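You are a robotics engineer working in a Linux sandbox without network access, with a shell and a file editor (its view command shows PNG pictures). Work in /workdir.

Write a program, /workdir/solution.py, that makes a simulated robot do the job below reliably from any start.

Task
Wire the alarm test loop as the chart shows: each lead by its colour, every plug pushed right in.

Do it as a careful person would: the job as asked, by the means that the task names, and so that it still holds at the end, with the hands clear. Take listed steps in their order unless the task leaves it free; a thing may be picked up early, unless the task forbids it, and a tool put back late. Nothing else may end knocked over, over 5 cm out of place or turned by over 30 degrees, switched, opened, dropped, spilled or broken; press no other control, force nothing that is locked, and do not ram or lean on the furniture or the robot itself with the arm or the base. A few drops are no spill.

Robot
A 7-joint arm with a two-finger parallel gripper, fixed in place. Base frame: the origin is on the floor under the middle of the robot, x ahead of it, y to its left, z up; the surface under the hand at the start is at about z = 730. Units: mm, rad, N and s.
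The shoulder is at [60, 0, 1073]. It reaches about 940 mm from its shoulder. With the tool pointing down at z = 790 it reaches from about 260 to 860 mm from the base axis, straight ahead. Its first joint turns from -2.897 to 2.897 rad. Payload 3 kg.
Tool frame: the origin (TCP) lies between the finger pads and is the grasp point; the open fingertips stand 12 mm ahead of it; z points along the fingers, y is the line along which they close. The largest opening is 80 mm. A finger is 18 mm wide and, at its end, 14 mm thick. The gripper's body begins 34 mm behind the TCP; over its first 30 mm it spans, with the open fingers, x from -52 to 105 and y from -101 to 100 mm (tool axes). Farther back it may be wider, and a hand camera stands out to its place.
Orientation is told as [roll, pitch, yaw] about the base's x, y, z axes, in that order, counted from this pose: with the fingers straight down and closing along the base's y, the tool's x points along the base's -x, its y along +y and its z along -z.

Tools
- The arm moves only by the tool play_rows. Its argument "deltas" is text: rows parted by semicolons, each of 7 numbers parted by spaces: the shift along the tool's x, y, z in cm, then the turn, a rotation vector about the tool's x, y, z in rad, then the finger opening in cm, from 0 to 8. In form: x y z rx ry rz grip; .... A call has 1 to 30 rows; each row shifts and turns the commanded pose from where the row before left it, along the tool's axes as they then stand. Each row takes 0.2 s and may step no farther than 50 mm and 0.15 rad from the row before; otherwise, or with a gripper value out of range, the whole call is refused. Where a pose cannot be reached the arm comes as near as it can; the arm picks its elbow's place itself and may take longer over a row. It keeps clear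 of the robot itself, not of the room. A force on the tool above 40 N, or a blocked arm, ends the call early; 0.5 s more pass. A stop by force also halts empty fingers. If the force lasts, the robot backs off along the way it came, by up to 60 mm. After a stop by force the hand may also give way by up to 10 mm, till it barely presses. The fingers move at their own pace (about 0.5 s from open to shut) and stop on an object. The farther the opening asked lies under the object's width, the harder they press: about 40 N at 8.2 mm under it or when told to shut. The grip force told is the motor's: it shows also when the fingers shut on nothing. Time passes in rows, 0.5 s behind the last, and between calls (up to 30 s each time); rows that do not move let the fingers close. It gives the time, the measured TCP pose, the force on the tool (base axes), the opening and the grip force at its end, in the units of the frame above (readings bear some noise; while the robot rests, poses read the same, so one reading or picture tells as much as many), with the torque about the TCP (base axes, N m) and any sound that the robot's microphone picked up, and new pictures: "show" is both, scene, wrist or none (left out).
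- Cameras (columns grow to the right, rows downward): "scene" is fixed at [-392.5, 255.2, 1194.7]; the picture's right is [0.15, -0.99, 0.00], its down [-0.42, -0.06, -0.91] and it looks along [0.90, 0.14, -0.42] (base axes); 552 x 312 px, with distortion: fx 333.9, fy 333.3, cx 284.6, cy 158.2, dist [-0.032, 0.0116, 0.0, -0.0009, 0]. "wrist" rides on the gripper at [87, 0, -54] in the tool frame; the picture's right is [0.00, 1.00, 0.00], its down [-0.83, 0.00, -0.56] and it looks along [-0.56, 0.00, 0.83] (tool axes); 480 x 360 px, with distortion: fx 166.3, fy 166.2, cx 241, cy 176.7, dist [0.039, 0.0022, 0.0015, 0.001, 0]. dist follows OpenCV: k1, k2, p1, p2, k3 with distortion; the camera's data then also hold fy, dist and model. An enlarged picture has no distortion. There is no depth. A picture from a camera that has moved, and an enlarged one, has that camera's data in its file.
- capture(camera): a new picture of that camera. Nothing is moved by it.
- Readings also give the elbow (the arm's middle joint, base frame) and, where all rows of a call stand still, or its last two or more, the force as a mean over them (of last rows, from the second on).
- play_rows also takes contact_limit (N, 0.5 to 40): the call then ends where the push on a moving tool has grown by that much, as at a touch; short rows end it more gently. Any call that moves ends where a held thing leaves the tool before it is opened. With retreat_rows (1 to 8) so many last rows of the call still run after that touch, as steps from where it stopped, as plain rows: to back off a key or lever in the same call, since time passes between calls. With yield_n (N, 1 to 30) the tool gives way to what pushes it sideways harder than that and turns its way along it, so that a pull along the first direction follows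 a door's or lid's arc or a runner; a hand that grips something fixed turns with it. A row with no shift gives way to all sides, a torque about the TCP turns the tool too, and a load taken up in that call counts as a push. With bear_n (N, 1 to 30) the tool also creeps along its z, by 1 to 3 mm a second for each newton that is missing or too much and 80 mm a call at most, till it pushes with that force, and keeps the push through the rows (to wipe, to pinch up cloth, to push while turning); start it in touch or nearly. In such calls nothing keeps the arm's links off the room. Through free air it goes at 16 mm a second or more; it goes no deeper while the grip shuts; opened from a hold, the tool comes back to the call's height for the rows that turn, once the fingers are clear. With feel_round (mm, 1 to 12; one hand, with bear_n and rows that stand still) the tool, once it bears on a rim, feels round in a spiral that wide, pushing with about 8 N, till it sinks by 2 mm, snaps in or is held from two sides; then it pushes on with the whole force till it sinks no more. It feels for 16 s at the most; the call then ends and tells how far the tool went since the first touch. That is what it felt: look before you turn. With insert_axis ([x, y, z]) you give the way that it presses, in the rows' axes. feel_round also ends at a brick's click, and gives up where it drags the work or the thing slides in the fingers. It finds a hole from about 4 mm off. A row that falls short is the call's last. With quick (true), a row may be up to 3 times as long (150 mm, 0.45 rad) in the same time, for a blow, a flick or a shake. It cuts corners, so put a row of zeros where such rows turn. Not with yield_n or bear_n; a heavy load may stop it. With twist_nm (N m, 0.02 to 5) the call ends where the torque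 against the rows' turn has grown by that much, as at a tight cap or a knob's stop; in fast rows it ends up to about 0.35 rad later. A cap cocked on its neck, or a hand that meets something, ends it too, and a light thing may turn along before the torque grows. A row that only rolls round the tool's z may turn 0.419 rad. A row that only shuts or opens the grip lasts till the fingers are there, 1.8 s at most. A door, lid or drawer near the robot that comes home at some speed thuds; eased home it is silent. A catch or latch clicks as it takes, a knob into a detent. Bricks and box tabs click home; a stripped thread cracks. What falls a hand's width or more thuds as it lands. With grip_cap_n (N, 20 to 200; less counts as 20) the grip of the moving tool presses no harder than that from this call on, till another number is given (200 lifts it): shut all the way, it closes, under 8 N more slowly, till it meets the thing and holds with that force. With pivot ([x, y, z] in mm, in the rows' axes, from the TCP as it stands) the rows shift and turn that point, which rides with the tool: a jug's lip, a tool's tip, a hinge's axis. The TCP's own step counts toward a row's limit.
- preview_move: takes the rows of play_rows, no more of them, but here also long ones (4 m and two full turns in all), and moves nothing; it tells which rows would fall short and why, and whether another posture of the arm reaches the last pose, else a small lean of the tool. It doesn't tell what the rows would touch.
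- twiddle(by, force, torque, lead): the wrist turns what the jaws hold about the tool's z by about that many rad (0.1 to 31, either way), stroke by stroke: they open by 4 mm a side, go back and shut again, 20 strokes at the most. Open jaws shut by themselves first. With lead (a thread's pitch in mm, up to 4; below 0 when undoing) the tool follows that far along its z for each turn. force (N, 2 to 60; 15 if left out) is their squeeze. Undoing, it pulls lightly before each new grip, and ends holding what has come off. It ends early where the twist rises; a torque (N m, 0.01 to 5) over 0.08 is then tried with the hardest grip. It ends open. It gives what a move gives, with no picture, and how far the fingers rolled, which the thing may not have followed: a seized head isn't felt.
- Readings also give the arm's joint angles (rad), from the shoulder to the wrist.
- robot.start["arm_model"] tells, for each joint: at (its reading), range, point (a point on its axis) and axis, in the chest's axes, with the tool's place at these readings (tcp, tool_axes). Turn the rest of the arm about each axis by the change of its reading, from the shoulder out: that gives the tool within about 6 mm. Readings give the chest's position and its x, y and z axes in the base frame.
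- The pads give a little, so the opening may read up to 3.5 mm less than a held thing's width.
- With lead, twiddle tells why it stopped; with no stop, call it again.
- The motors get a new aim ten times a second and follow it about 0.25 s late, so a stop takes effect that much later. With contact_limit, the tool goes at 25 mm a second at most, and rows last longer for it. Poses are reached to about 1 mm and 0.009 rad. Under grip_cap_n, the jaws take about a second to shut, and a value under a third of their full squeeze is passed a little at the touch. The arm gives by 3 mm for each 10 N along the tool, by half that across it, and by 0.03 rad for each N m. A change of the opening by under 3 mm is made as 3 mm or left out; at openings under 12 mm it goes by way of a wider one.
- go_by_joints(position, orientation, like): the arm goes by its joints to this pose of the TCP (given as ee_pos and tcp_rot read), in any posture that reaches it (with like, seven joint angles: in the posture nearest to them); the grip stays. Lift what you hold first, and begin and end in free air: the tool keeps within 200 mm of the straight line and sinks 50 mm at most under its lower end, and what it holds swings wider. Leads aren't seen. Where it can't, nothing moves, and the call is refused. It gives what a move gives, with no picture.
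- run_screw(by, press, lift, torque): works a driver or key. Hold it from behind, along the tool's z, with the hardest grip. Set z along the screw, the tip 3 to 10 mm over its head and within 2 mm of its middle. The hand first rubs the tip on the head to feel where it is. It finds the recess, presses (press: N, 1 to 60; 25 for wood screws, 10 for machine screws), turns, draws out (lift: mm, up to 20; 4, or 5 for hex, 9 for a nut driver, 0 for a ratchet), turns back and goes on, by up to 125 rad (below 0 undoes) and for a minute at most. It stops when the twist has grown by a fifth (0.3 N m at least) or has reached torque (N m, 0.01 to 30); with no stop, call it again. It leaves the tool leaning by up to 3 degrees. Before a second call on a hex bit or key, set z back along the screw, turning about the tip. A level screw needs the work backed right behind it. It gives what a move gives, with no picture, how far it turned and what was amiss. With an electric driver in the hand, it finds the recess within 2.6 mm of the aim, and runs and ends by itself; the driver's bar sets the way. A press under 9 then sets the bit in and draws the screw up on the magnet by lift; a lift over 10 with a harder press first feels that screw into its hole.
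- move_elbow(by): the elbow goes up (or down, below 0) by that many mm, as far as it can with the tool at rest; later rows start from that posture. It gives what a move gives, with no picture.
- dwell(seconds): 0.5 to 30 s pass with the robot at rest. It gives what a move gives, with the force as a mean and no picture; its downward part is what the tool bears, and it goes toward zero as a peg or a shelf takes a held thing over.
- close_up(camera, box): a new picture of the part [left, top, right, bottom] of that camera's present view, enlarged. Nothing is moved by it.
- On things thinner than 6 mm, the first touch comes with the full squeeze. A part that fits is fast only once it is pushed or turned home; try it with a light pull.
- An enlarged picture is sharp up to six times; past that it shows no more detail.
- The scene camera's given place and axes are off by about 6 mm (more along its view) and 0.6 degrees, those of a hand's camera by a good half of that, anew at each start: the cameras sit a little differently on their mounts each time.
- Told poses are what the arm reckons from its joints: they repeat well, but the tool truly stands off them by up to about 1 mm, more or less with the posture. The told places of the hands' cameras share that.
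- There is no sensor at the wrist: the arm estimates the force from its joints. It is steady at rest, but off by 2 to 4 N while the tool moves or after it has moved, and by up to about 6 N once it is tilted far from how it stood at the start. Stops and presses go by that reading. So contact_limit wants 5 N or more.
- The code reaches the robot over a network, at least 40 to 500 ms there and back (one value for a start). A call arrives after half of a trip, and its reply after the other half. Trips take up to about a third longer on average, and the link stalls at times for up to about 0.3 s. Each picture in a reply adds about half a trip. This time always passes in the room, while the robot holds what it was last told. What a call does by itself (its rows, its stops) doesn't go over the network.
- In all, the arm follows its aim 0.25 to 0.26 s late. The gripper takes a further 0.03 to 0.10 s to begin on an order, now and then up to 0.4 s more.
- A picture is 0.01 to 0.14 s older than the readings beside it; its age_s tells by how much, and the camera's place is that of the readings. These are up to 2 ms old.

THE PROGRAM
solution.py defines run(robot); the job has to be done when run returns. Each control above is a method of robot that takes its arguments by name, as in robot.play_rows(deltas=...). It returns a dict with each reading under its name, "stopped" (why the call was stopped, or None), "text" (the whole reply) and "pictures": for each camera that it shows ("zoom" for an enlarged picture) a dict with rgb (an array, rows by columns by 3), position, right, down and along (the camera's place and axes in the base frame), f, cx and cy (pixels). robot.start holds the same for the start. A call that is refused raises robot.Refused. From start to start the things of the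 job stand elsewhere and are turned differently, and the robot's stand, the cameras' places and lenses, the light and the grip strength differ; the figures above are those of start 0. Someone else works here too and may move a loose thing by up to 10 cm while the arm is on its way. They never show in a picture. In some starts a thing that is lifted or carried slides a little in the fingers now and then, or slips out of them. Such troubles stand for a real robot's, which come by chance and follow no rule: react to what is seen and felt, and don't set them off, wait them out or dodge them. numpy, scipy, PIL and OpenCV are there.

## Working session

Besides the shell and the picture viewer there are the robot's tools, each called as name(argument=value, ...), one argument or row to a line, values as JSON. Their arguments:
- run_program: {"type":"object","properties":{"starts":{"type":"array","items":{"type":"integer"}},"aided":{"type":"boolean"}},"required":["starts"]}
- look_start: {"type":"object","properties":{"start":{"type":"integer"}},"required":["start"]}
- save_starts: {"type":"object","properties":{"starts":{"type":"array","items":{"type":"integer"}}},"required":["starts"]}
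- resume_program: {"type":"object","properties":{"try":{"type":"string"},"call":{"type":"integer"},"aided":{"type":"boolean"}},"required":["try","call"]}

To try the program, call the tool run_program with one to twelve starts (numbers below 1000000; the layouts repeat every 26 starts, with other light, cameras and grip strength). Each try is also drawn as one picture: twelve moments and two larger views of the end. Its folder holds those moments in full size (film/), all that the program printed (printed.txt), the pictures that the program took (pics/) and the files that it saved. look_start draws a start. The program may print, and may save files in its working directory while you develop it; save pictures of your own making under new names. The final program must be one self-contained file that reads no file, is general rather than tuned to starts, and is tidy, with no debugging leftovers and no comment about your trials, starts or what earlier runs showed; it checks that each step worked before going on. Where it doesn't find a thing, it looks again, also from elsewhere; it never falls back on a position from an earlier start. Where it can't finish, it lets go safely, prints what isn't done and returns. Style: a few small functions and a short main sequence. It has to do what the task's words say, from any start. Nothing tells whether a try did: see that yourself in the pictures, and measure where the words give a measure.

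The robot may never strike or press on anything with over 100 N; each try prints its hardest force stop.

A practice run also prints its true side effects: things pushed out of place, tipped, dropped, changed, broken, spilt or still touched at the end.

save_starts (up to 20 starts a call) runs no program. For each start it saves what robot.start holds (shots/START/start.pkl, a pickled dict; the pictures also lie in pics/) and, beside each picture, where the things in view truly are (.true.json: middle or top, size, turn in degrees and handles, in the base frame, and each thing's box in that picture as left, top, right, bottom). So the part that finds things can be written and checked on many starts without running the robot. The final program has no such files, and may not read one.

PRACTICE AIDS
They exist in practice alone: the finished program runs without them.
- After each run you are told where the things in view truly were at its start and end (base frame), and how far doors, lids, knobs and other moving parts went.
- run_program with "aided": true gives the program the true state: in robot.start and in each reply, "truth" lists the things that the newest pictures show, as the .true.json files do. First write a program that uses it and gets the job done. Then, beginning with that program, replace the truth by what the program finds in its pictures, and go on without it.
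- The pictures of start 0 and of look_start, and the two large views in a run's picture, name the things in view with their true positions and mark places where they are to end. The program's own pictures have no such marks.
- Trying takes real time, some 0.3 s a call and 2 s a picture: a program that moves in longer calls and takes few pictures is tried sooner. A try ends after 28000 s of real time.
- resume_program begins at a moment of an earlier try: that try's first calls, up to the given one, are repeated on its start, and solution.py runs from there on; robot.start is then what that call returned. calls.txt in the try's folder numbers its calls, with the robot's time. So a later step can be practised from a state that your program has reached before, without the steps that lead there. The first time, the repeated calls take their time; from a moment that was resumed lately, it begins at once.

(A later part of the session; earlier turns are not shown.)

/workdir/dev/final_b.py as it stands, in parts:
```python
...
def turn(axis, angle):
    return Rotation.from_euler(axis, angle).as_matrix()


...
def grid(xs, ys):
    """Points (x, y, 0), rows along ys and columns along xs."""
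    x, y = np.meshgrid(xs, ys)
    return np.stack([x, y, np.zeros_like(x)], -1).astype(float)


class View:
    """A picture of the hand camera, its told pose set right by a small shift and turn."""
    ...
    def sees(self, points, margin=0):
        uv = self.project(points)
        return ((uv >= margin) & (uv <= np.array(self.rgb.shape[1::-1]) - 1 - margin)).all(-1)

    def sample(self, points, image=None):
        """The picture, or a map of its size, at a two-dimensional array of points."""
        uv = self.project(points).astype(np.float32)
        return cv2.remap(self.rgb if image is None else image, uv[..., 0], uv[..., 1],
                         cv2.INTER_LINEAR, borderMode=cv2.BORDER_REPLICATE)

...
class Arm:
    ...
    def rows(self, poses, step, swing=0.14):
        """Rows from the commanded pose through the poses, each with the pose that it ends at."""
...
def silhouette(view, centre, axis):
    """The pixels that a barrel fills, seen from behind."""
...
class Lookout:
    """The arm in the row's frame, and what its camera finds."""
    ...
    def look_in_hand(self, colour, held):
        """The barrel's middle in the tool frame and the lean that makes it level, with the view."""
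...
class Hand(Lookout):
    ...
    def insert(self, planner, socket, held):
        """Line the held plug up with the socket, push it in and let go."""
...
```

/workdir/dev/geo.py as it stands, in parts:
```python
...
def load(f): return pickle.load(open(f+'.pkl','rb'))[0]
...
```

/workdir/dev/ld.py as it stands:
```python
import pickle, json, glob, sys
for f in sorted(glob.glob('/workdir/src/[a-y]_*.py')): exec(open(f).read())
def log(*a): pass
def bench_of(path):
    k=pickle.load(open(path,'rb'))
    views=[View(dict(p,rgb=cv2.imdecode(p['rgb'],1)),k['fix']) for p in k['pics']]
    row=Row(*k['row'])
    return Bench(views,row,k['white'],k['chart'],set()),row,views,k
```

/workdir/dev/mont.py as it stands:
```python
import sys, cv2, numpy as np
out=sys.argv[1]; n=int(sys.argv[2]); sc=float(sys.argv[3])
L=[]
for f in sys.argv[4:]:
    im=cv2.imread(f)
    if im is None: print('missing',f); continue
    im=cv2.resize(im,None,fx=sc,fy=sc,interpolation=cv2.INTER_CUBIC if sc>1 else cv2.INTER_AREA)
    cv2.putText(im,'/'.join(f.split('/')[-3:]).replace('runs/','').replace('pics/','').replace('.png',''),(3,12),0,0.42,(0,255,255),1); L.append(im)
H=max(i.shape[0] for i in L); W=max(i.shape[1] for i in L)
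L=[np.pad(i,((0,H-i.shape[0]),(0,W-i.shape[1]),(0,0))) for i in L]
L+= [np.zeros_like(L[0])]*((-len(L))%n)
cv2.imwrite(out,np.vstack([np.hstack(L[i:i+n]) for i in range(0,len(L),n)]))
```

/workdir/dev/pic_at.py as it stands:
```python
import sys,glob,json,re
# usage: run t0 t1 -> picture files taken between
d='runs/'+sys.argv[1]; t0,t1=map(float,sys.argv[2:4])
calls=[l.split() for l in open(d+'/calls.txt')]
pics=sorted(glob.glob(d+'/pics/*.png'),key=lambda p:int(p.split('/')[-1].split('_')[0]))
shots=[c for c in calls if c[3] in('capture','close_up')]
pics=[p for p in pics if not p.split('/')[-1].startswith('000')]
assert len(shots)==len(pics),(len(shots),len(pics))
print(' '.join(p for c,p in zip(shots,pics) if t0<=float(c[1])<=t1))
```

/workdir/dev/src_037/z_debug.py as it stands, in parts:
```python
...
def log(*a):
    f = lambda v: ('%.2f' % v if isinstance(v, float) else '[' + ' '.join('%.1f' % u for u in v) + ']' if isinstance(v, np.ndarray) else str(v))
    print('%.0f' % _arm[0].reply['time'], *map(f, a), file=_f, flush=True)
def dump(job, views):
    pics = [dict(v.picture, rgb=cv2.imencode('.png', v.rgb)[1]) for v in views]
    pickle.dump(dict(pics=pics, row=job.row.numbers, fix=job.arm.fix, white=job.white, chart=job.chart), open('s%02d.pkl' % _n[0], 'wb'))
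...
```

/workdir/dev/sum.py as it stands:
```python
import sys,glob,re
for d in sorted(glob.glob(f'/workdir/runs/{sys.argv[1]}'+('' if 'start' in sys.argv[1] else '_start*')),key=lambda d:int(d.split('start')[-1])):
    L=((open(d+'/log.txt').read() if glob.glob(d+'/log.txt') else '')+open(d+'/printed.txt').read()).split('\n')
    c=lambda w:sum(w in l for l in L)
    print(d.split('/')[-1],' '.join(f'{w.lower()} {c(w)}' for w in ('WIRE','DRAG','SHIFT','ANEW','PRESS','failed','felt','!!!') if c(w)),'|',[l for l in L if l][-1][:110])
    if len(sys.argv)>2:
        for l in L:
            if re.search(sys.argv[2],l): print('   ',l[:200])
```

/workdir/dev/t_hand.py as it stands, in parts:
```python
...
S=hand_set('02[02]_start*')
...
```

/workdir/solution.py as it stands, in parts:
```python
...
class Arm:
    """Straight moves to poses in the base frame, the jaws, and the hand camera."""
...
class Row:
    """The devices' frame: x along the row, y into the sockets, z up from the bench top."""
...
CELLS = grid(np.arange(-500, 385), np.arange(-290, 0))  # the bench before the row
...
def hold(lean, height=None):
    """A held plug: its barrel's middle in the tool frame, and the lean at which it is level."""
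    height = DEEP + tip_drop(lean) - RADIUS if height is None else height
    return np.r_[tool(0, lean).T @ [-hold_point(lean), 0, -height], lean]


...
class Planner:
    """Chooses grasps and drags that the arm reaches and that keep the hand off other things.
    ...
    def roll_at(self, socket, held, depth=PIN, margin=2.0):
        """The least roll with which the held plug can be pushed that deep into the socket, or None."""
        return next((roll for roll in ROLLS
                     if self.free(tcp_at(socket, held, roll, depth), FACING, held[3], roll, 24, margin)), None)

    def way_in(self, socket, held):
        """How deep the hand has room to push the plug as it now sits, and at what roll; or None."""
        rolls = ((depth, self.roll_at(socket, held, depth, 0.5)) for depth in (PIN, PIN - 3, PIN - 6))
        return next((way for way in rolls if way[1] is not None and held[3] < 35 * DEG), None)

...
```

View /workdir/dev/m.png

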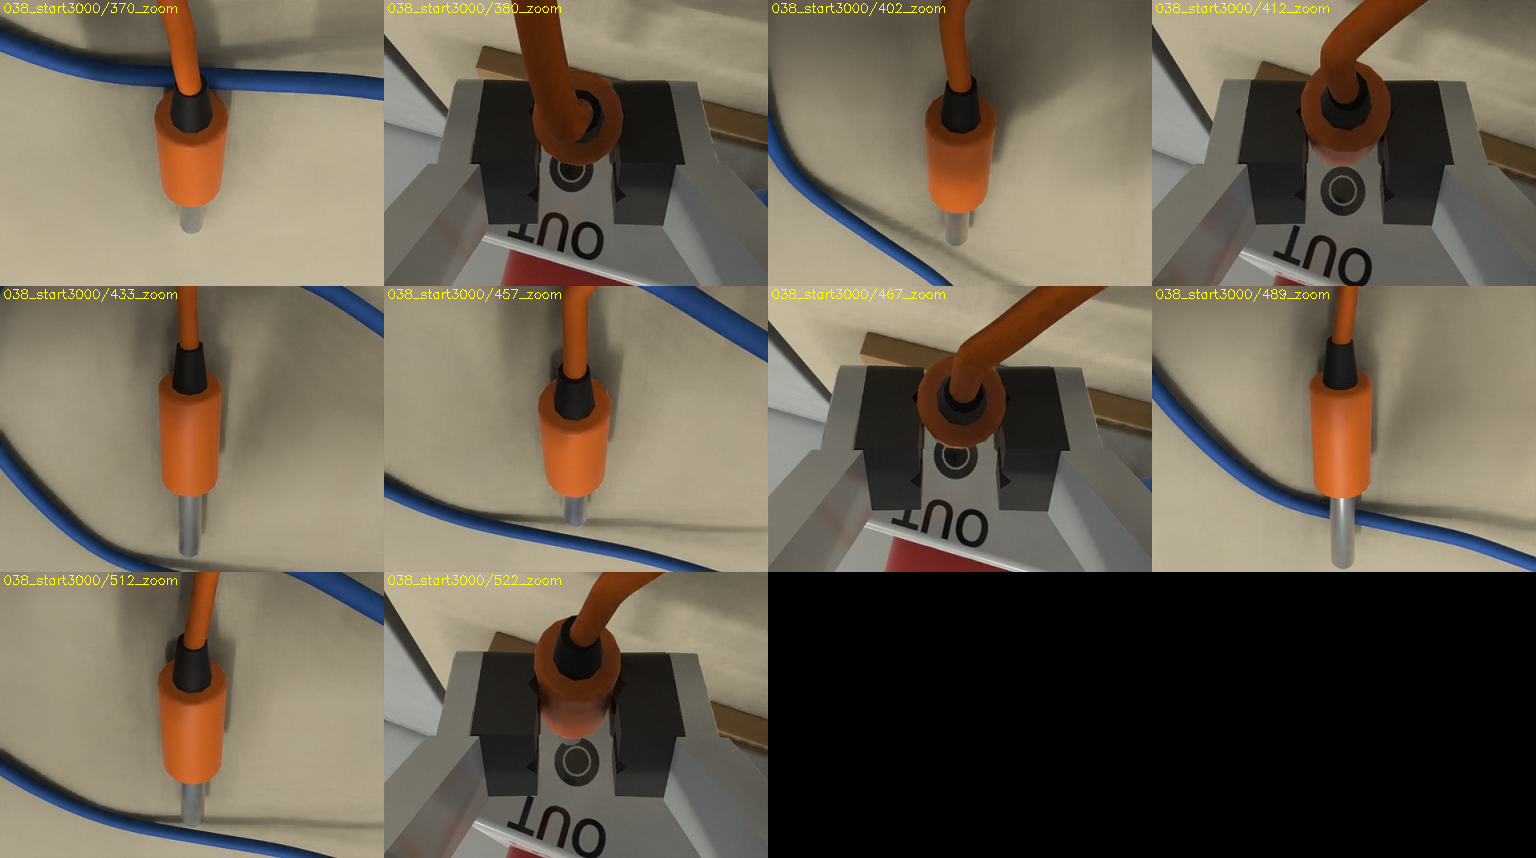

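```bash
cd /workdir; cat src/z_debug.py; F=""; for t in 135 1025 1237 1442; do F="$F $(python3 dev/pic_at.py 037_start2027 $((t-2)) $((t+1)))"; done; echo $F; python3 dev/mont.py dev/m.png 4 0.8 $F; python3 - <<'E'
import glob,re,collections
import numpy as np
R=collections.defaultdict(list)
for f in sorted(glob.glob('/workdir/runs/03[3-7]_*/log.txt')):
    L=open(f).read().split('\n'); last=None
    for i,l in enumerate(L):
        if re.search(r'#\d+ ',l): last=l
        m=re.search(r'in hand \[(.*?)\] (\S+) was \[(.*?)\] (\S+) (\S+)',l)
        if m and 'in hand' not in ' '.join(L[max(i-3,0):i]) and abs(float(m[4])/5-round(float(m[4])/5))<0.01:
            first = last.count('[')>=3
            ok='None' not in L[i+1] and 'False' not in L[i+1]
            R[(round(float(m[4])),first)].append((float(m[2]),float(m[5]),ok,f.split('/')[-2],l[:110]))
for k in sorted(R):
    a=np.array([r[:3] for r in R[k]],float)
    print(k,len(a),'lean pct',np.percentile(a[:,0],[0,5,25,50,75,95,100]).round(1),'fail',int((a[:,2]==0).sum()))
    for r in R[k]:
        if not r[2]: print('    ',r[3],r[4])
E
```

```text
# debugging aids
import os, pickle
_n = [0]; _arm = []; _f = open('log.txt', 'w')
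_init = Arm.__init__
def _i(self, robot): _arm.append(self); _init(self, robot)
Arm.__init__ = _i
def log(*a):
    f = lambda v: ('%.2f' % v if isinstance(v, float) else '[' + ' '.join('%.1f' % u for u in v) + ']' if isinstance(v, np.ndarray) else str(v))
    print('%.0f' % _arm[0].reply['time'], *map(f, a), file=_f, flush=True)
def dump(job, views):
    pics = [dict(v.picture, rgb=cv2.imencode('.png', v.rgb)[1]) for v in views]
    pickle.dump(dict(pics=pics, row=job.row.numbers, fix=job.arm.fix, white=job.white, chart=job.chart), open('s%02d.pkl' % _n[0], 'wb'))
def draw(bench, move=None):
    im = bench.rgb.copy(); P = lambda q: tuple(int(round(u)) for u in q[:2] - CELLS[0, 0, :2])
    for p in bench.plugs: cv2.line(im, P(p.at), P(p.at + 44 * heading(p.yaw)), (255, 0, 255), 1)
    name = move.func.__name__.upper() if move else 'END'; words = []
    for a in move.args if move else ():
        if isinstance(a, Plug):
            words += [COLOURS[a.colour], a.at[:2], a.yaw / DEG]
            if not any(a is p for p in bench.plugs): cv2.line(im, P(a.at), P(a.at + 44 * heading(a.yaw)), (0, 255, 255), 1); cv2.circle(im, P(a.at), 8, (0, 255, 255), 1)
        elif isinstance(a, (Grasp, Drag)):
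            o = getattr(a, 'opening', 0) / 2
            for s in (-1, 1):
                q = a.at + np.array([[-7, s * o, 0], [11, s * o, 0], [11, s * (o + 15), 0], [-7, s * (o + 15), 0]]) @ frame(a.yaw)
                cv2.polylines(im, [np.array([P(u) for u in q])], True, (255, 255, 255), 1)
            if isinstance(a, Drag): cv2.arrowedLine(im, P(a.at), P(a.at + a.shift), (255, 255, 255), 1); words += [a.at, np.array(a[2:4]) / DEG, a.shift]
            else: words += ['c%.1f z%.0f' % (a.cost, a.at[2]), np.array(a[2:5]) / DEG, a.opening]
        elif not isinstance(a, Planner): words.append(a)
    log('#%d' % _n[0], name, *words)
    if not move: log('gaps', np.array([bench.plugged.get(s, 99) for s in range(10)]))
    im = np.ascontiguousarray(im[::-1, :, ::-1]); cv2.putText(im, '%d %s t=%.0f' % (_n[0], name, _arm[0].reply['time']), (3, 284), 0, .6, (0, 255, 255), 2)
    cv2.imwrite('b%02d.png' % _n[0], im); _n[0] += 1
_note = Arm.note
def _nt(self, reply):
    _note(self, reply)
    odd = {k: v for k, v in reply.items() if k.startswith('out of') or (k == 'stopped' and v) or (k == 'heard' and v != 'snap')}
    if odd: log('!!!', str(odd).replace('the force on the tool passed its limit', 'F').replace('the commanded pose is now the measured one', '').replace('(the readings are from after the stop)', '')[:200], self.pos, self.force)
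Arm.note = _nt
runs/037_start2027/pics/073_zoom.png runs/037_start2027/pics/443_zoom.png runs/037_start2027/pics/500_zoom.png runs/037_start2027/pics/553_zoom.png
(10, False) 210 lean pct [-2.9  3.3  7.2  8.2  9.9 16.2 23.2] fail 2
     034_start12 870 in hand [0.1 1.7 -1.4] 17.58 was [-2.4 0.0 9.0] 10.00 0.97
     036_start2015 635 in hand [0.3 0.1 6.0] -2.36 was [-1.8 0.0 12.3] 10.00 0.97
(10, True) 123 lean pct [-11.2   1.2   6.8   7.6   8.2   9.3  23.9] fail 1
     034_start12 218 in hand [1.8 1.7 7.9] -6.00 was [-1.6 0.0 13.9] 10.00 0.97
(15, False) 5 lean pct [ 6.3  7.7 13.3 13.5 13.8 15.9 16.4] fail 0
(15, True) 6 lean pct [ 8.   8.4  9.5 10.  10.8 12.3 12.8] fail 0
(20, False) 1 lean pct [21.6 21.6 21.6 21.6 21.6 21.6 21.6] fail 0
(20, True) 54 lean pct [ 6.4 12.4 16.4 19.7 21.2 22.  22.5] fail 1
     037_start2027 135 in hand [-3.0 0.9 12.0] 6.40 was [-0.7 0.0 14.2] 20.00 0.98
(25, False) 2 lean pct [28.1 28.3 29.  30.  31.  31.7 31.9] fail 0
(25, True) 46 lean pct [-39.8   0.5  13.6  23.9  25.2  26.6  33.5] fail 12
     034_start12 1235 in hand [10.0 1.5 7.0] -0.60 was [-1.8 0.0 10.8] 25.00 0.76
     034_start12 1367 in hand [3.8 1.8 14.5] -39.81 was [-2.0 0.0 10.5] 25.00 0.74
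     034_start12 1571 in hand [24.8 1.9 -4.0] 13.39 was [-1.8 0.0 10.9] 25.00 0.75
     034_start12 1772 in hand [16.9 2.0 3.5] 11.20 was [-1.5 0.0 11.4] 25.00 0.76
     034_start12 2179 in hand [13.4 1.3 3.0] 3.75 was [-1.8 0.0 10.9] 25.00 0.74
     034_start12 2344 in hand [36.8 1.8 -9.7] 18.38 was [-0.0 0.0 14.7] 25.00 0.72
     034_start12 2511 in hand [14.4 1.8 8.3] 14.09 was [0.1 0.0 14.9] 25.00 0.74
     034_start12 3185 in hand [19.5 2.1 1.4] 11.15 was [-1.7 0.0 11.2] 25.00 0.80
     034_start12 3311 in hand [20.5 2.6 8.4] -32.54 was [0.0 0.0 14.8] 25.00 0.73
     034_start12 3520 in hand [10.5 0.9 8.6] 7.12 was [-0.7 0.0 13.1] 25.00 0.77
     037_start2027 1025 in hand [6.6 1.1 10.0] 3.89 was [-2.0 0.0 10.4] 25.00 0.78
     037_start2027 1237 in hand [11.6 1.2 5.9] 10.85 was [-1.5 0.0 11.4] 25.00 0.77
```

View /workdir/dev/m.png

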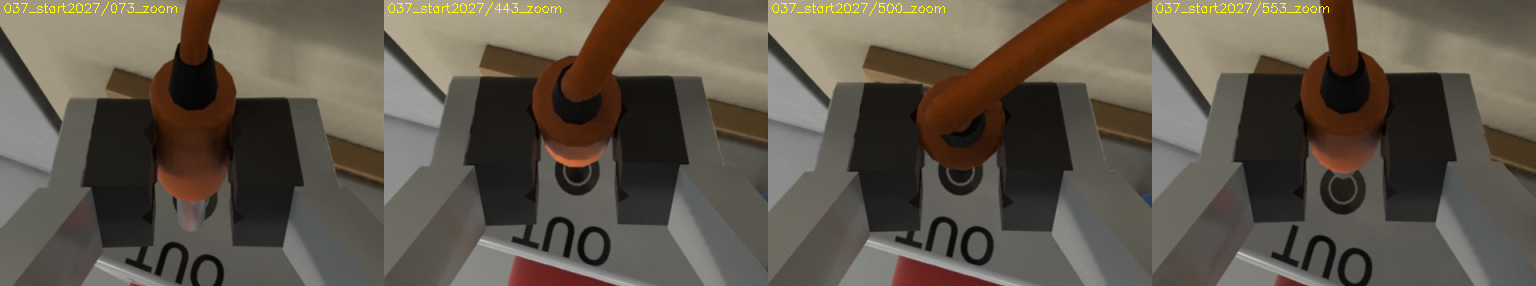

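```bash
cd /workdir; cat > dev/hand_set.py <<'E'
# collects the in-hand pictures of the logged runs
import glob,json,re,pickle,cv2,numpy as np,sys
sys.path.insert(0,'/workdir')
import importlib.util
spec=importlib.util.spec_from_file_location('S','/workdir/dev/final_b.py'); S=importlib.util.module_from_spec(spec); spec.loader.exec_module(S)
def pic(p):
    j=json.load(open(p[:-3]+'json')); j={k:(np.array(v,float) if isinstance(v,list) else v) for k,v in j.items()}
    j['rgb']=cv2.imread(p)[...,::-1].copy(); return j
def shots(d):
    calls=[l.split() for l in open(d+'/calls.txt')]
    pics=sorted(glob.glob(d+'/pics/*.png'),key=lambda p:int(p.split('/')[-1].split('_')[0]))
    pics=[p for p in pics if not p.split('/')[-1].startswith('000')]
    sh=[c for c in calls if c[3] in('capture','close_up')]
    return [(float(c[1]),p) for c,p in zip(sh,pics)] if len(sh)==len(pics) else None
out=[]
for d in sorted(glob.glob('/workdir/runs/03[3-7]_*')):
    sh=shots(d)
    if not sh: print('skip',d); continue
    fix=pickle.load(open(d+'/s00.pkl','rb'))['fix']
    chart=pickle.load(open(d+'/s00.pkl','rb'))['chart']
    H=[(t,p) for t,p in sh if 3.7<json.load(open(p[:-3]+'json'))['f']/json.load(open(sh[0][1][:-3]+'json'))['f']<4.25]
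    L=open(d+'/log.txt').read().split('\n'); colour=None; rows=[]
    for i,l in enumerate(L):
        if re.search(r'#\d+ ',l):
            c=[k for k,n in enumerate(S.COLOURS) if n in l]
            colour=c[0] if c else None
            if colour is None and 'ANEW' in l: colour=chart[int(l.split()[-1])]
        m=re.search(r'in hand \[(.*?)\] (\S+) was \[(.*?)\] (\S+) (\S+)',l)
        if m: rows.append((colour,np.r_[np.array(m[1].split(),float),float(m[2])*S.DEG],np.r_[np.array(m[3].split(),float),float(m[4])*S.DEG],float(m[5]),L[i+1]))
    if len(rows)!=len(H): print('mismatch',d,len(rows),len(H)); continue
    for (t,p),r in zip(H,rows): out.append(dict(path=p,fix=fix,colour=r[0],found=r[1],held=r[2],filled=r[3],way=r[4],first=sh[0][1]))
pickle.dump(out,open('/workdir/dev/hand_set.pkl','wb')); print(len(out))
E
python3 dev/hand_set.py; cat runs/037_start2027/pics/000_wrist.json; echo; cat runs/037_start2027/pics/001_wrist.json; nproc
```

```text
450
{"position": [230.0, 366.7, 1143.5], "right": [-0.0032, 1.0, 0.0011], "down": [0.8279, 0.002, 0.561], "along": [0.561, 0.0028, -0.8279], "f": 166.3, "cx": 241.0, "cy": 176.7, "fy": 166.2, "dist": [0.039, 0.0022, 0.0015, 0.001, 0], "model": "radial", "age_s": 0.111}
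{"position": [230.2, 366.6, 1143.5], "right": [-0.0028, 1.0, 0.0012], "down": [0.8277, 0.0017, 0.5612], "along": [0.5612, 0.0027, -0.8277], "f": 166.3, "cx": 241.0, "cy": 176.7, "fy": 166.2, "dist": [0.039, 0.0022, 0.0015, 0.001, 0], "model": "radial", "age_s": 0.122}2
```

```bash
cd /workdir; cat > dev/t_hand2.py <<'E'
import pickle,json,cv2,sys,numpy as np,importlib.util
from types import SimpleNamespace as NS
def load(p):
    spec=importlib.util.spec_from_file_location('S',p); S=importlib.util.module_from_spec(spec); spec.loader.exec_module(S); return S
def pic(p):
    j=json.load(open(p[:-3]+'json')); j={k:(np.array(v,float) if isinstance(v,list) else v) for k,v in j.items()}
    j['rgb']=cv2.imread(p)[...,::-1].copy(); return j
st=pickle.load(open('/workdir/shots/0/start.pkl','rb'))
S0=load('/workdir/dev/final_b.py')
rot0=S0.turn('xyz',st['tcp_rot'])@S0.TOOL_DOWN; w=st['pictures']['wrist']
MA=rot0.T@np.array([w[k] for k in('right','down','along')]).T; MP=rot0.T@(np.array(w['position'])-st['ee_pos'])
def setup(S,e):
    p=pic(e['path']); ax=np.array([p[k] for k in('right','down','along')]).T
    rot=ax@MA.T; pos=p['position']-rot@MP; view=S.View(p,e['fix'])
    return pos,rot,view
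def fit(S,e):
    pos,rot,view=setup(S,e); got={}
    orig=S.fit_barrel
    def fb(v,mask,*a,**k):
        r=orig(v,mask,*a,**k); got.update(mask=mask,found=r[0],filled=r[1],shape=S.silhouette(v,*a[0](r[0]))); return r
    S.fit_barrel=fb
    me=NS(arm=NS(pos=pos,rot=rot,look_at=lambda *a:view))
    got['out']=S.Lookout.look_in_hand(me,e['colour'],e['held'])[0]; S.fit_barrel=orig; got['view']=view
    return got
def tile(g,text):
    im=g['view'].rgb[...,::-1].copy()
    im=np.clip(im*1.3,0,255).astype(np.uint8)
    for m,c in ((np.asarray(g['mask'])>0.75,(255,255,0)),(g['shape'],(0,255,0))):
        cv2.drawContours(im,cv2.findContours(m.astype(np.uint8),cv2.RETR_LIST,cv2.CHAIN_APPROX_NONE)[0],-1,c,1)
    im=np.ascontiguousarray(im[:270,120:360]); f=g['found']
    cv2.putText(im,text,(2,250),0,.42,(255,255,255),1)
    cv2.putText(im,'%.1f %.1f %.1f %.0f f%.2f %s'%(*f[:3],f[3]*57.3,g['filled'],'ok' if g['out'] is not None else 'NO'),(2,265),0,.42,(255,255,255),1)
    return im
def sheet(tiles,n=6):
    tiles=tiles+[np.zeros_like(tiles[0])]*((-len(tiles))%n)
    cv2.imwrite('/workdir/dev/m.png',np.vstack([np.hstack(tiles[i:i+n]) for i in range(0,len(tiles),n)]))
D=pickle.load(open('/workdir/dev/hand_set.pkl','rb'))
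if __name__=='__main__':
    S=load(sys.argv[1]); T=[]
    for i,e in enumerate(D):
        if eval(sys.argv[2]):
            g=fit(S,e); T.append(tile(g,'%d %s h%.0f'%(i,e['path'].split('/')[-3][4:],e['held'][3]*57.3)))
            print(i,np.round(g['found']*[1,1,1,57.3],1),round(g['filled'],2),'| log',np.round(e['found']*[1,1,1,57.3],1),e['filled'],e['way'][-22:])
    sheet(T)
E
python3 dev/t_hand2.py dev/final_b.py "e['filled']<0.9"
```

```text
28 [19.  -0.1  0.7  4.8] 0.73 | log [10.   1.5  7.  -0.6] 0.76 1235 way False
29 [ 6.6  0.1  4.7 41.4] 0.97 | log [  3.8   1.8  14.5 -39.8] 0.74 1367 way False
30 [22.8  0.  -2.9 12.9] 0.75 | log [24.8  1.9 -4.  13.4] 0.75 1571 way False
31 [15.6  0.3  3.7 11.2] 0.76 | log [16.9  2.   3.5 11.2] 0.76 1772 way False
32 [ 0.7  0.   4.8 23.9] 0.96 | log [13.4  1.3  3.   3.8] 0.74 2179 way False
33 [36.   0.1 -9.8 18.5] 0.72 | log [36.8  1.8 -9.7 18.4] 0.72 2344 way False
34 [ 7.8  0.3  9.5 39.7] 0.97 | log [14.4  1.8  8.3 14.1] 0.74 2511 way False
35 [17.8  0.1  1.1 10.9] 0.8 | log [19.5  2.1  1.4 11.2] 0.8 3185 way False
36 [ 18.8   1.1   9.2 -37.2] 0.74 | log [ 20.5   2.6   8.4 -32.5] 0.73 3311 way False
37 [ 9.  -0.7  8.6  6.9] 0.78 | log [10.5  0.9  8.6  7.1] 0.77 3520 way False
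446 [-0.   0.1  7.9 25.2] 0.97 | log [ 6.6  1.1 10.   3.9] 0.78 1025 way False
447 [11.   0.8  5.3 11.4] 0.76 | log [11.6  1.2  5.9 10.9] 0.77 1237 way False
```

View /workdir/dev/m.png

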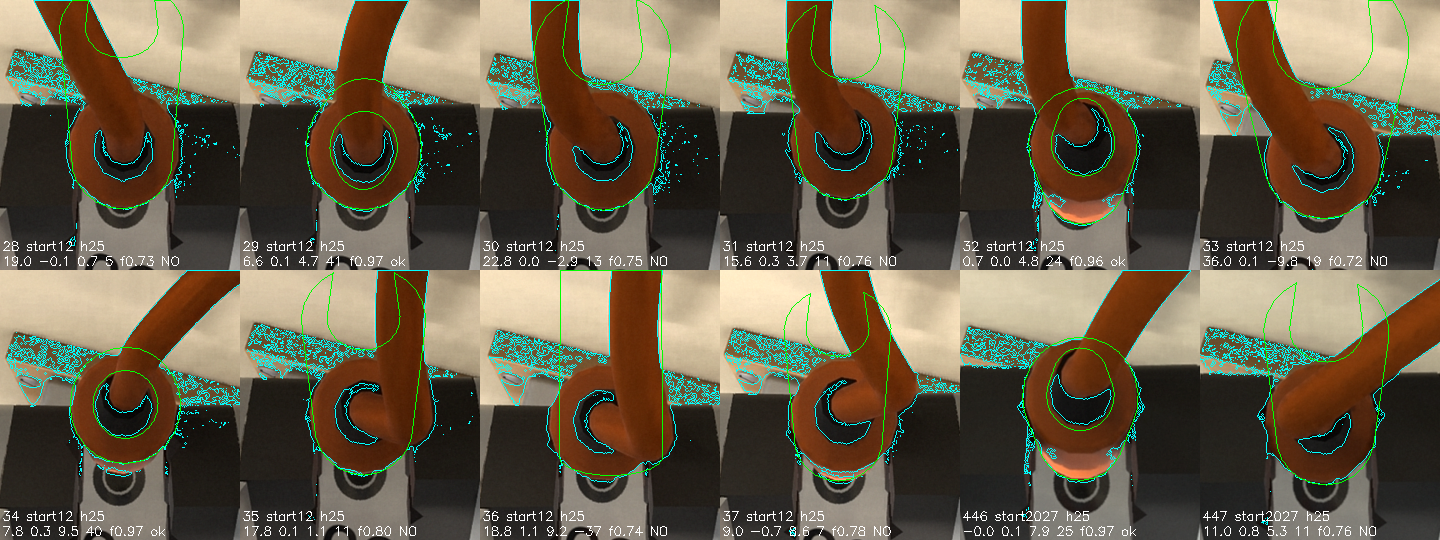

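```bash
cd /workdir; cat > dev/surveys2.py <<'E'
import sys,glob,json,cv2,numpy as np,importlib.util
spec=importlib.util.spec_from_file_location('S','/workdir/dev/final_b.py'); S=importlib.util.module_from_spec(spec); spec.loader.exec_module(S)
# usage: run [first last] -> top views of the surveys of a run without logs
d='runs/'+sys.argv[1]
def pic(p):
    j=json.load(open(p[:-3]+'json')); j={k:(np.array(v,float) if isinstance(v,list) else v) for k,v in j.items()}
    j['rgb']=cv2.imread(p); return j
calls=[l.split() for l in open(d+'/calls.txt')]
pics=sorted(glob.glob(d+'/pics/*.png'),key=lambda p:int(p.split('/')[-1].split('_')[0]))
pics=[p for p in pics if not p.split('/')[-1].startswith('000')]
shots=[c for c in calls if c[3] in('capture','close_up')]
seq=[]
for c,p in zip(shots,pics):
    j=json.load(open(p[:-3]+'json'))
    kind='S' if abs(j['f']/166-1.6)<0.15 and j['position'][2]>960 and j['along'][2]<-0.85 else 'A' if j['f']/166>4.25 else 'H' if j['f']/166>3.7 else '.'
    seq.append((kind,float(c[1]),p,j))
idx=[i for i,s in enumerate(seq) if s[0]=='S']
mid=seq[idx[1]][3]['position']
pts=S.grid(np.arange(-400,440,1.65),np.arange(200,-110,-1.65))+[mid[0],mid[1],737]
tiles=[]
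a,b=(map(int,sys.argv[2:4]) if len(sys.argv)>2 else (0,99))
for n,i in enumerate(range(0,len(idx)-2,3)):
    if not a<=n<=b: continue
    V=[S.View(pic(seq[k][2]),np.zeros(6)) for k in idx[i:i+3]]
    far=np.array([np.where(v.sees(pts),np.linalg.norm(pts-v.eye,axis=-1),np.inf) for v in V])
    im=np.take_along_axis(np.array([v.sample(pts) for v in V]),far.argmin(0)[None,...,None],0)[0].copy()
    nxt=''.join(s[0] for s in seq[idx[i+2]+1:(idx[i+3] if i+3<len(idx) else None)])
    cv2.putText(im,'%d: %ds then %s'%(n,seq[idx[i]][1],nxt),(3,180),0,0.5,(0,0,255),1); tiles.append(im)
tiles+=[np.zeros_like(tiles[0])]*((-len(tiles))%3)
cv2.imwrite(sys.argv[4] if len(sys.argv)>4 else 'dev/m.png',np.vstack([np.hstack(tiles[i:i+3]) for i in range(0,len(tiles),3)]))
E
python3 dev/surveys2.py 038_start3002 0 14 dev/m.png; python3 dev/surveys2.py 038_start3009 4 17 dev/m2.png
```

```text
(no output)
```

View /workdir/dev/m.png

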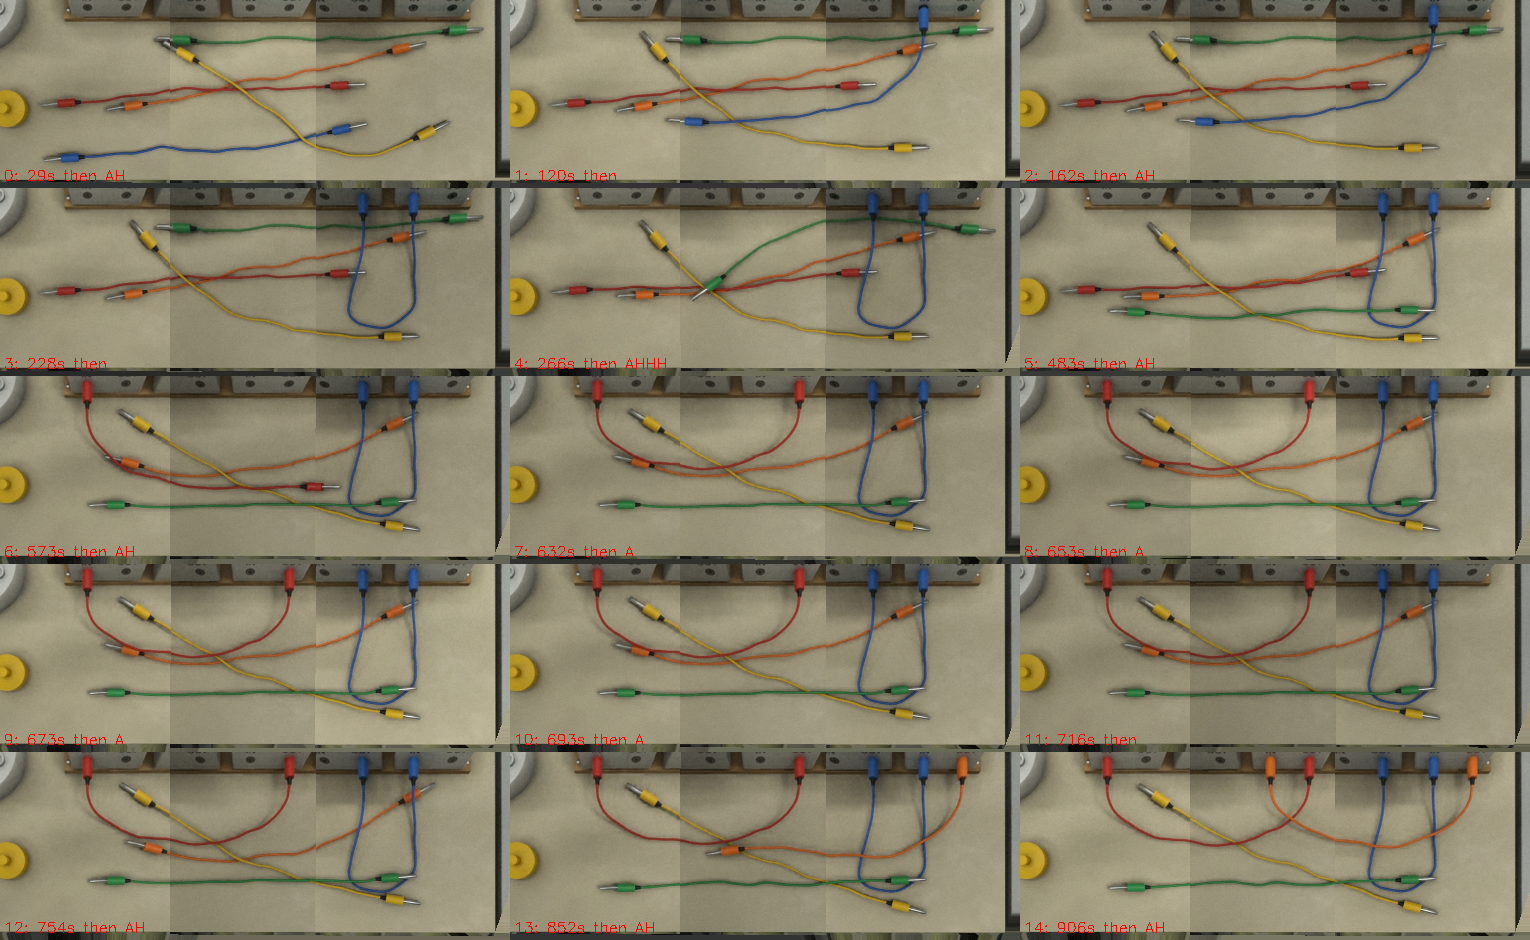

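View /workdir/dev/m2.png

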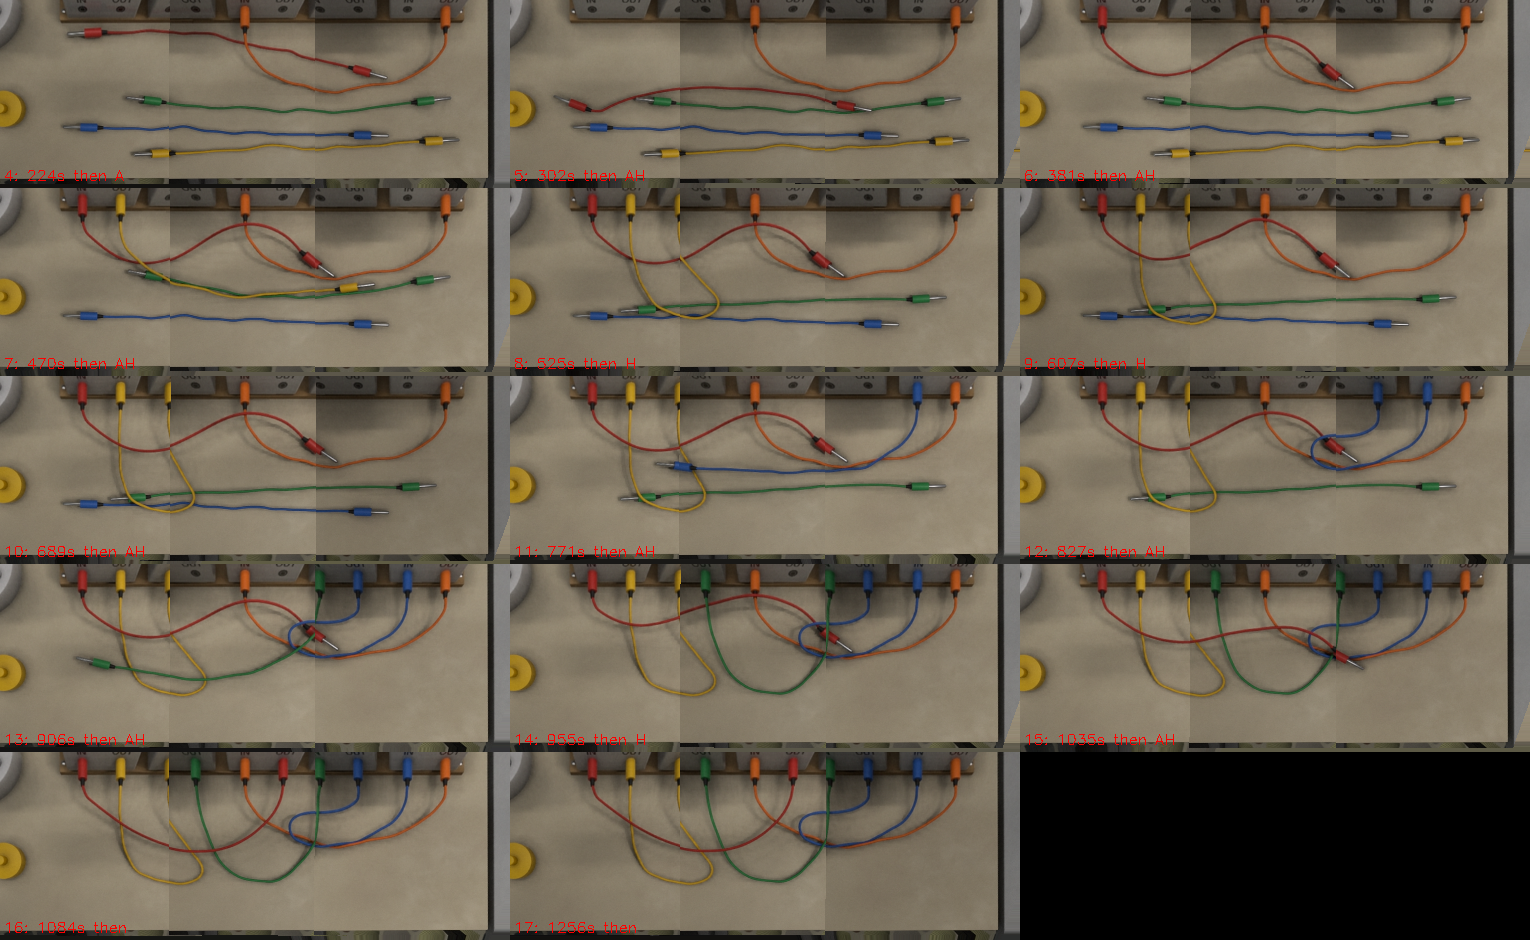

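```bash
cd /workdir; F=$(python3 - <<'E'
import glob,json
d='runs/038_start3002'
calls=[l.split() for l in open(d+'/calls.txt')]
pics=sorted(glob.glob(d+'/pics/*.png'),key=lambda p:int(p.split('/')[-1].split('_')[0]))
pics=[p for p in pics if not p.split('/')[-1].startswith('000')]
shots=[c for c in calls if c[3] in('capture','close_up')]
print(' '.join(p for c,p in zip(shots,pics) if json.load(open(p[:-3]+'json'))['f']>600 and (270<float(c[1])<480 or 632<float(c[1])<716)))
E
); echo $F; for f in $F; do cat ${f%png}json; echo; done; python3 dev/mont.py dev/m.png 4 0.8 $F; awk '$2>266 && $2<483' runs/038_start3002/calls.txt | awk '{printf "%s:%s:%s ",$1,$2,substr($4,1,1)}'; echo;  awk '$2>632 && $2<716' runs/038_start3002/calls.txt | awk '{printf "%s:%s:%s ",$1,$2,substr($4,1,1)}'
```

```text
runs/038_start3002/pics/165_zoom.png runs/038_start3002/pics/177_zoom.png runs/038_start3002/pics/198_zoom.png runs/038_start3002/pics/220_zoom.png runs/038_start3002/pics/334_zoom.png runs/038_start3002/pics/346_zoom.png runs/038_start3002/pics/358_zoom.png runs/038_start3002/pics/369_zoom.png
{"position": [436.5, 450.8, 840.1], "right": [0.6058, -0.7956, -0.0019], "down": [-0.5692, -0.435, 0.6977], "along": [-0.5559, -0.4216, -0.7164], "f": 745.9, "cx": 264.4, "cy": 191.3, "age_s": 0.114}
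{"position": [565.8, 335.9, 809.3], "right": [-1.0, 0.0069, -0.0008], "down": [0.0044, 0.7144, 0.6997], "along": [0.0055, 0.6997, -0.7144], "f": 669.3, "cx": 263.9, "cy": -94.9, "age_s": 0.103}
{"position": [566.3, 352.4, 837.4], "right": [-1.0, 0.0029, 0.0019], "down": [0.0035, 0.8996, 0.4366], "along": [-0.0005, 0.4366, -0.8996], "f": 669.8, "cx": 267.9, "cy": -110.6, "age_s": 0.088}
{"position": [566.6, 349.4, 838.9], "right": [-1.0, -0.0009, -0.0018], "down": [-0.0017, 0.9032, 0.4292], "along": [0.0013, 0.4292, -0.9032], "f": 669.8, "cx": 267.9, "cy": -114.5, "age_s": 0.11}
{"position": [338.4, 374.2, 816.5], "right": [-0.2939, -0.9559, 0.0014], "down": [-0.4899, 0.1518, 0.8584], "along": [-0.8208, 0.2516, -0.513], "f": 746.6, "cx": 260.2, "cy": 262.7, "age_s": 0.115}
{"position": [340.6, 378.1, 816.4], "right": [-0.2404, -0.9707, 0.001], "down": [-0.4995, 0.1245, 0.8573], "along": [-0.8323, 0.2056, -0.5148], "f": 745.9, "cx": 268.9, "cy": 258.2, "age_s": 0.093}
{"position": [321.3, 381.4, 854.9], "right": [-0.2643, -0.9645, -0.0015], "down": [-0.7983, 0.2179, 0.5614], "along": [-0.5412, 0.1495, -0.8275], "f": 746.6, "cx": 260.0, "cy": 146.6, "age_s": 0.111}
{"position": [339.3, 376.9, 815.9], "right": [-0.2615, -0.9652, -0.0025], "down": [-0.4949, 0.1319, 0.8589], "along": [-0.8287, 0.2259, -0.5121], "f": 746.6, "cx": 264.6, "cy": 262.7, "age_s": 0.104}
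125:266.1:g 126:266.4:c 127:269.5:p 128:269.9:c 129:272.3:p 130:272.6:c 131:277.3:p 132:281.1:g 133:282.8:p 134:283.1:c 135:287.1:p 136:288.6:p 137:292.5:p 138:309.9:p 139:316.8:p 140:318.0:p 141:324.5:p 142:334.0:p 143:335.4:p 144:335.8:c 145:338.3:p 146:342.4:p 147:343.7:p 148:344.9:p 149:346.0:p 150:347.3:p 151:348.4:p 152:349.5:p 153:350.5:p 154:351.6:p 155:352.7:p 156:353.8:p 157:354.9:p 158:356.0:p 159:357.0:p 160:358.1:p 161:359.2:p 162:360.3:p 163:362.9:p 164:363.2:c 165:365.3:p 166:369.4:p 167:370.7:p 168:371.9:p 169:373.2:p 170:374.3:p 171:375.6:p 172:376.6:p 173:377.8:p 174:378.9:p 175:380.0:p 176:381.1:p 177:382.1:p 178:383.2:p 179:384.3:p 180:385.6:p 181:386.7:p 182:387.8:p 183:390.2:p 184:390.6:c 185:392.7:p 186:396.8:p 187:398.0:p 188:399.3:p 189:400.6:p 190:401.9:p 191:403.1:p 192:404.2:p 193:405.3:p 194:406.6:p 195:407.7:p 196:408.8:p 197:409.8:p 198:410.9:p 199:412.0:p 200:413.1:p 201:414.2:p 202:415.2:p 203:416.5:p 204:417.6:p 205:418.7:p 206:421.2:p 207:424.1:p 208:442.8:p 209:450.0:p 210:451.3:p 211:457.8:p 212:463.9:p 213:467.8:p 214:469.2:p 215:472.3:p 216:473.8:p 217:479.9:p 
282:632.4:c 283:634.6:p 284:635.0:c 285:637.3:p 286:637.7:c 287:640.9:p 288:644.6:g 289:646.3:p 290:646.7:c 291:649.0:p 292:652.8:g 293:653.1:c 294:655.6:p 295:655.9:c 296:658.2:p 297:658.6:c 298:661.7:p 299:664.9:g 300:666.6:p 301:667.0:c 302:669.1:p 303:673.0:g 304:673.3:c 305:675.8:p 306:676.1:c 307:678.4:p 308:678.8:c 309:682.6:p 310:686.0:g 311:687.7:p 312:688.1:c 313:690.4:p 314:693.4:g 315:693.8:c 316:696.8:p 317:697.2:c 318:700.2:p 319:700.6:c 320:704.6:p 321:707.8:g 322:709.5:p 323:709.9:c 324:712.0:p 325:715.8:g 
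```

View /workdir/dev/m.png

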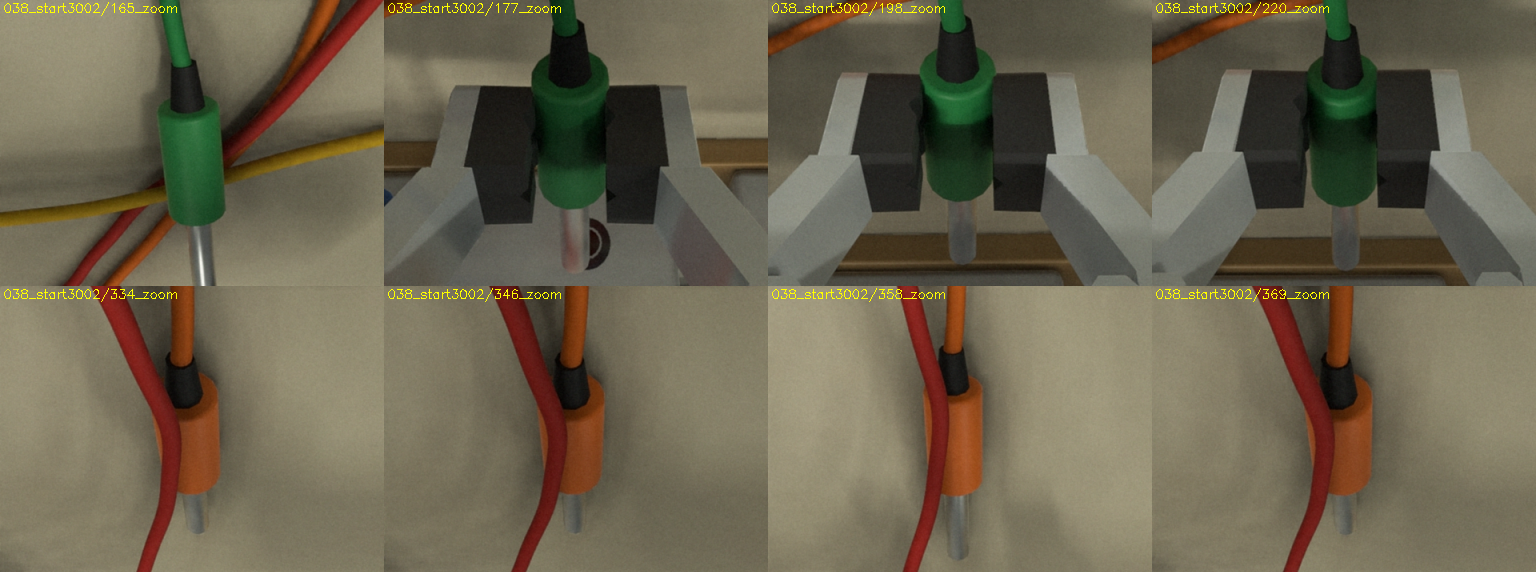

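```bash
cd /workdir; cat dev/t_step.py | head -40; cat > dev/t_lean.py <<'E'
import sys,pickle,numpy as np,importlib.util
from types import SimpleNamespace as NS
from collections import Counter
spec=importlib.util.spec_from_file_location('S','/workdir/solution.py'); S=importlib.util.module_from_spec(spec); spec.loader.exec_module(S)
for f in sys.argv[1:]:
    d=pickle.load(open(f,'rb')); row=S.Row(*d['row'])
    arm=S.Arm.__new__(S.Arm); arm.shoulder=np.array([60,0,1073.])
    for plugged in ({}, {s:-0.5 for s in range(9) if s!=4}):
        b=NS(plugged=plugged,bulky=np.zeros(S.CELLS.shape[:2],bool))
        P=S.Planner(arm,row,b,None,Counter())
        for s in ((0,3,5,6,8,9) if not plugged else (4,9)):
            out=[]
            for lean in S.LEANS:
                r=P.roll_at(s,S.hold(lean))
                if r is None: out.append('%d: -'%round(lean/S.DEG)); continue
                ok=[a for a in range(-15,40) if P.way_in(s,S.hold(lean)*[1,1,1,0]+[0,0,0,a*S.DEG])]
                risk=sum(P.way_in(s,S.hold(lean)-[0,0,0,S.DROOP*p]) is None for p in (.5,1,1.5))
                out.append('%d: roll %d ok %d..%d risk %d cost %.2f'%(round(lean/S.DEG),round(r/S.DEG),ok[0],ok[-1],risk,risk+4*abs(r)+5*lean))
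            print(s,len(plugged),' | '.join(out))
E
python3 dev/t_lean.py runs/037_start2027/s00.pkl; python3 dev/sum.py 03[4-7] 'WIRE.* 25.0 ' | grep WIRE | awk '{print $4, $(NF-4)}' | sort | uniq -c
```

```text
exec(open('/workdir/dev/ld.py').read())
import time
class A(Arm):
    def __init__(s): s.shoulder=np.array([60,0,1073.])
def draw(b,move):
    print('  ',move.func.__name__,*[(COLOURS[a.colour],a.at[:2].round(0).tolist()) if isinstance(a,Plug) else (round(a.cost,1),round(a.lean/DEG)) if isinstance(a,(Grasp,Drag)) else a for a in move.args if not isinstance(a,Planner)])
    raise StopIteration
for f in sys.argv[1:]:
    bench,row,views,k=bench_of(f)
    j=Job.__new__(Job); j.arm=A(); j.row=row; j.chart=k['chart']; j.fast=set(bench.plugged); j.chance=np.random.default_rng(0); j.tries=Counter(); j.freed=None; j.failed=Counter()
    t=time.time(); print(f[5:],end='')
    try: print(j.step(bench))
    except StopIteration: pass
0 0 10: roll 0 ok -5..34 risk 0 cost 0.87 | 15: roll 0 ok -6..34 risk 0 cost 1.31 | 20: roll 0 ok -6..34 risk 0 cost 1.75 | 25: roll 0 ok -6..34 risk 0 cost 2.18
3 0 10: roll 0 ok -5..34 risk 0 cost 0.87 | 15: roll 0 ok -6..34 risk 0 cost 1.31 | 20: roll 0 ok -6..34 risk 0 cost 1.75 | 25: roll 0 ok -6..34 risk 0 cost 2.18
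5 0 10: roll 0 ok -5..34 risk 0 cost 0.87 | 15: roll 0 ok -6..34 risk 0 cost 1.31 | 20: roll 0 ok -6..34 risk 0 cost 1.75 | 25: roll 0 ok -6..34 risk 0 cost 2.18
6 0 10: roll 0 ok -5..34 risk 0 cost 0.87 | 15: roll 0 ok -6..34 risk 0 cost 1.31 | 20: roll 0 ok -6..34 risk 0 cost 1.75 | 25: roll 0 ok -6..34 risk 0 cost 2.18
8 0 10: - | 15: roll 0 ok 5..34 risk 1 cost 2.31 | 20: roll 0 ok 6..34 risk 0 cost 1.75 | 25: roll 0 ok 6..34 risk 0 cost 2.18
9 0 10: - | 15: - | 20: roll -18 ok 12..34 risk 2 cost 5.00 | 25: roll -14 ok 12..34 risk 1 cost 4.16
4 8 10: roll 0 ok -5..34 risk 0 cost 0.87 | 15: roll 0 ok -6..34 risk 0 cost 1.31 | 20: roll 0 ok -6..34 risk 0 cost 1.75 | 25: roll 0 ok -6..34 risk 0 cost 2.18
9 8 10: - | 15: - | 20: roll -18 ok 12..34 risk 2 cost 5.00 | 25: roll -14 ok 12..34 risk 1 cost 4.16
      1 blue 8
     45 orange 9
      1 orange [162.8
      1 red [14.6
```

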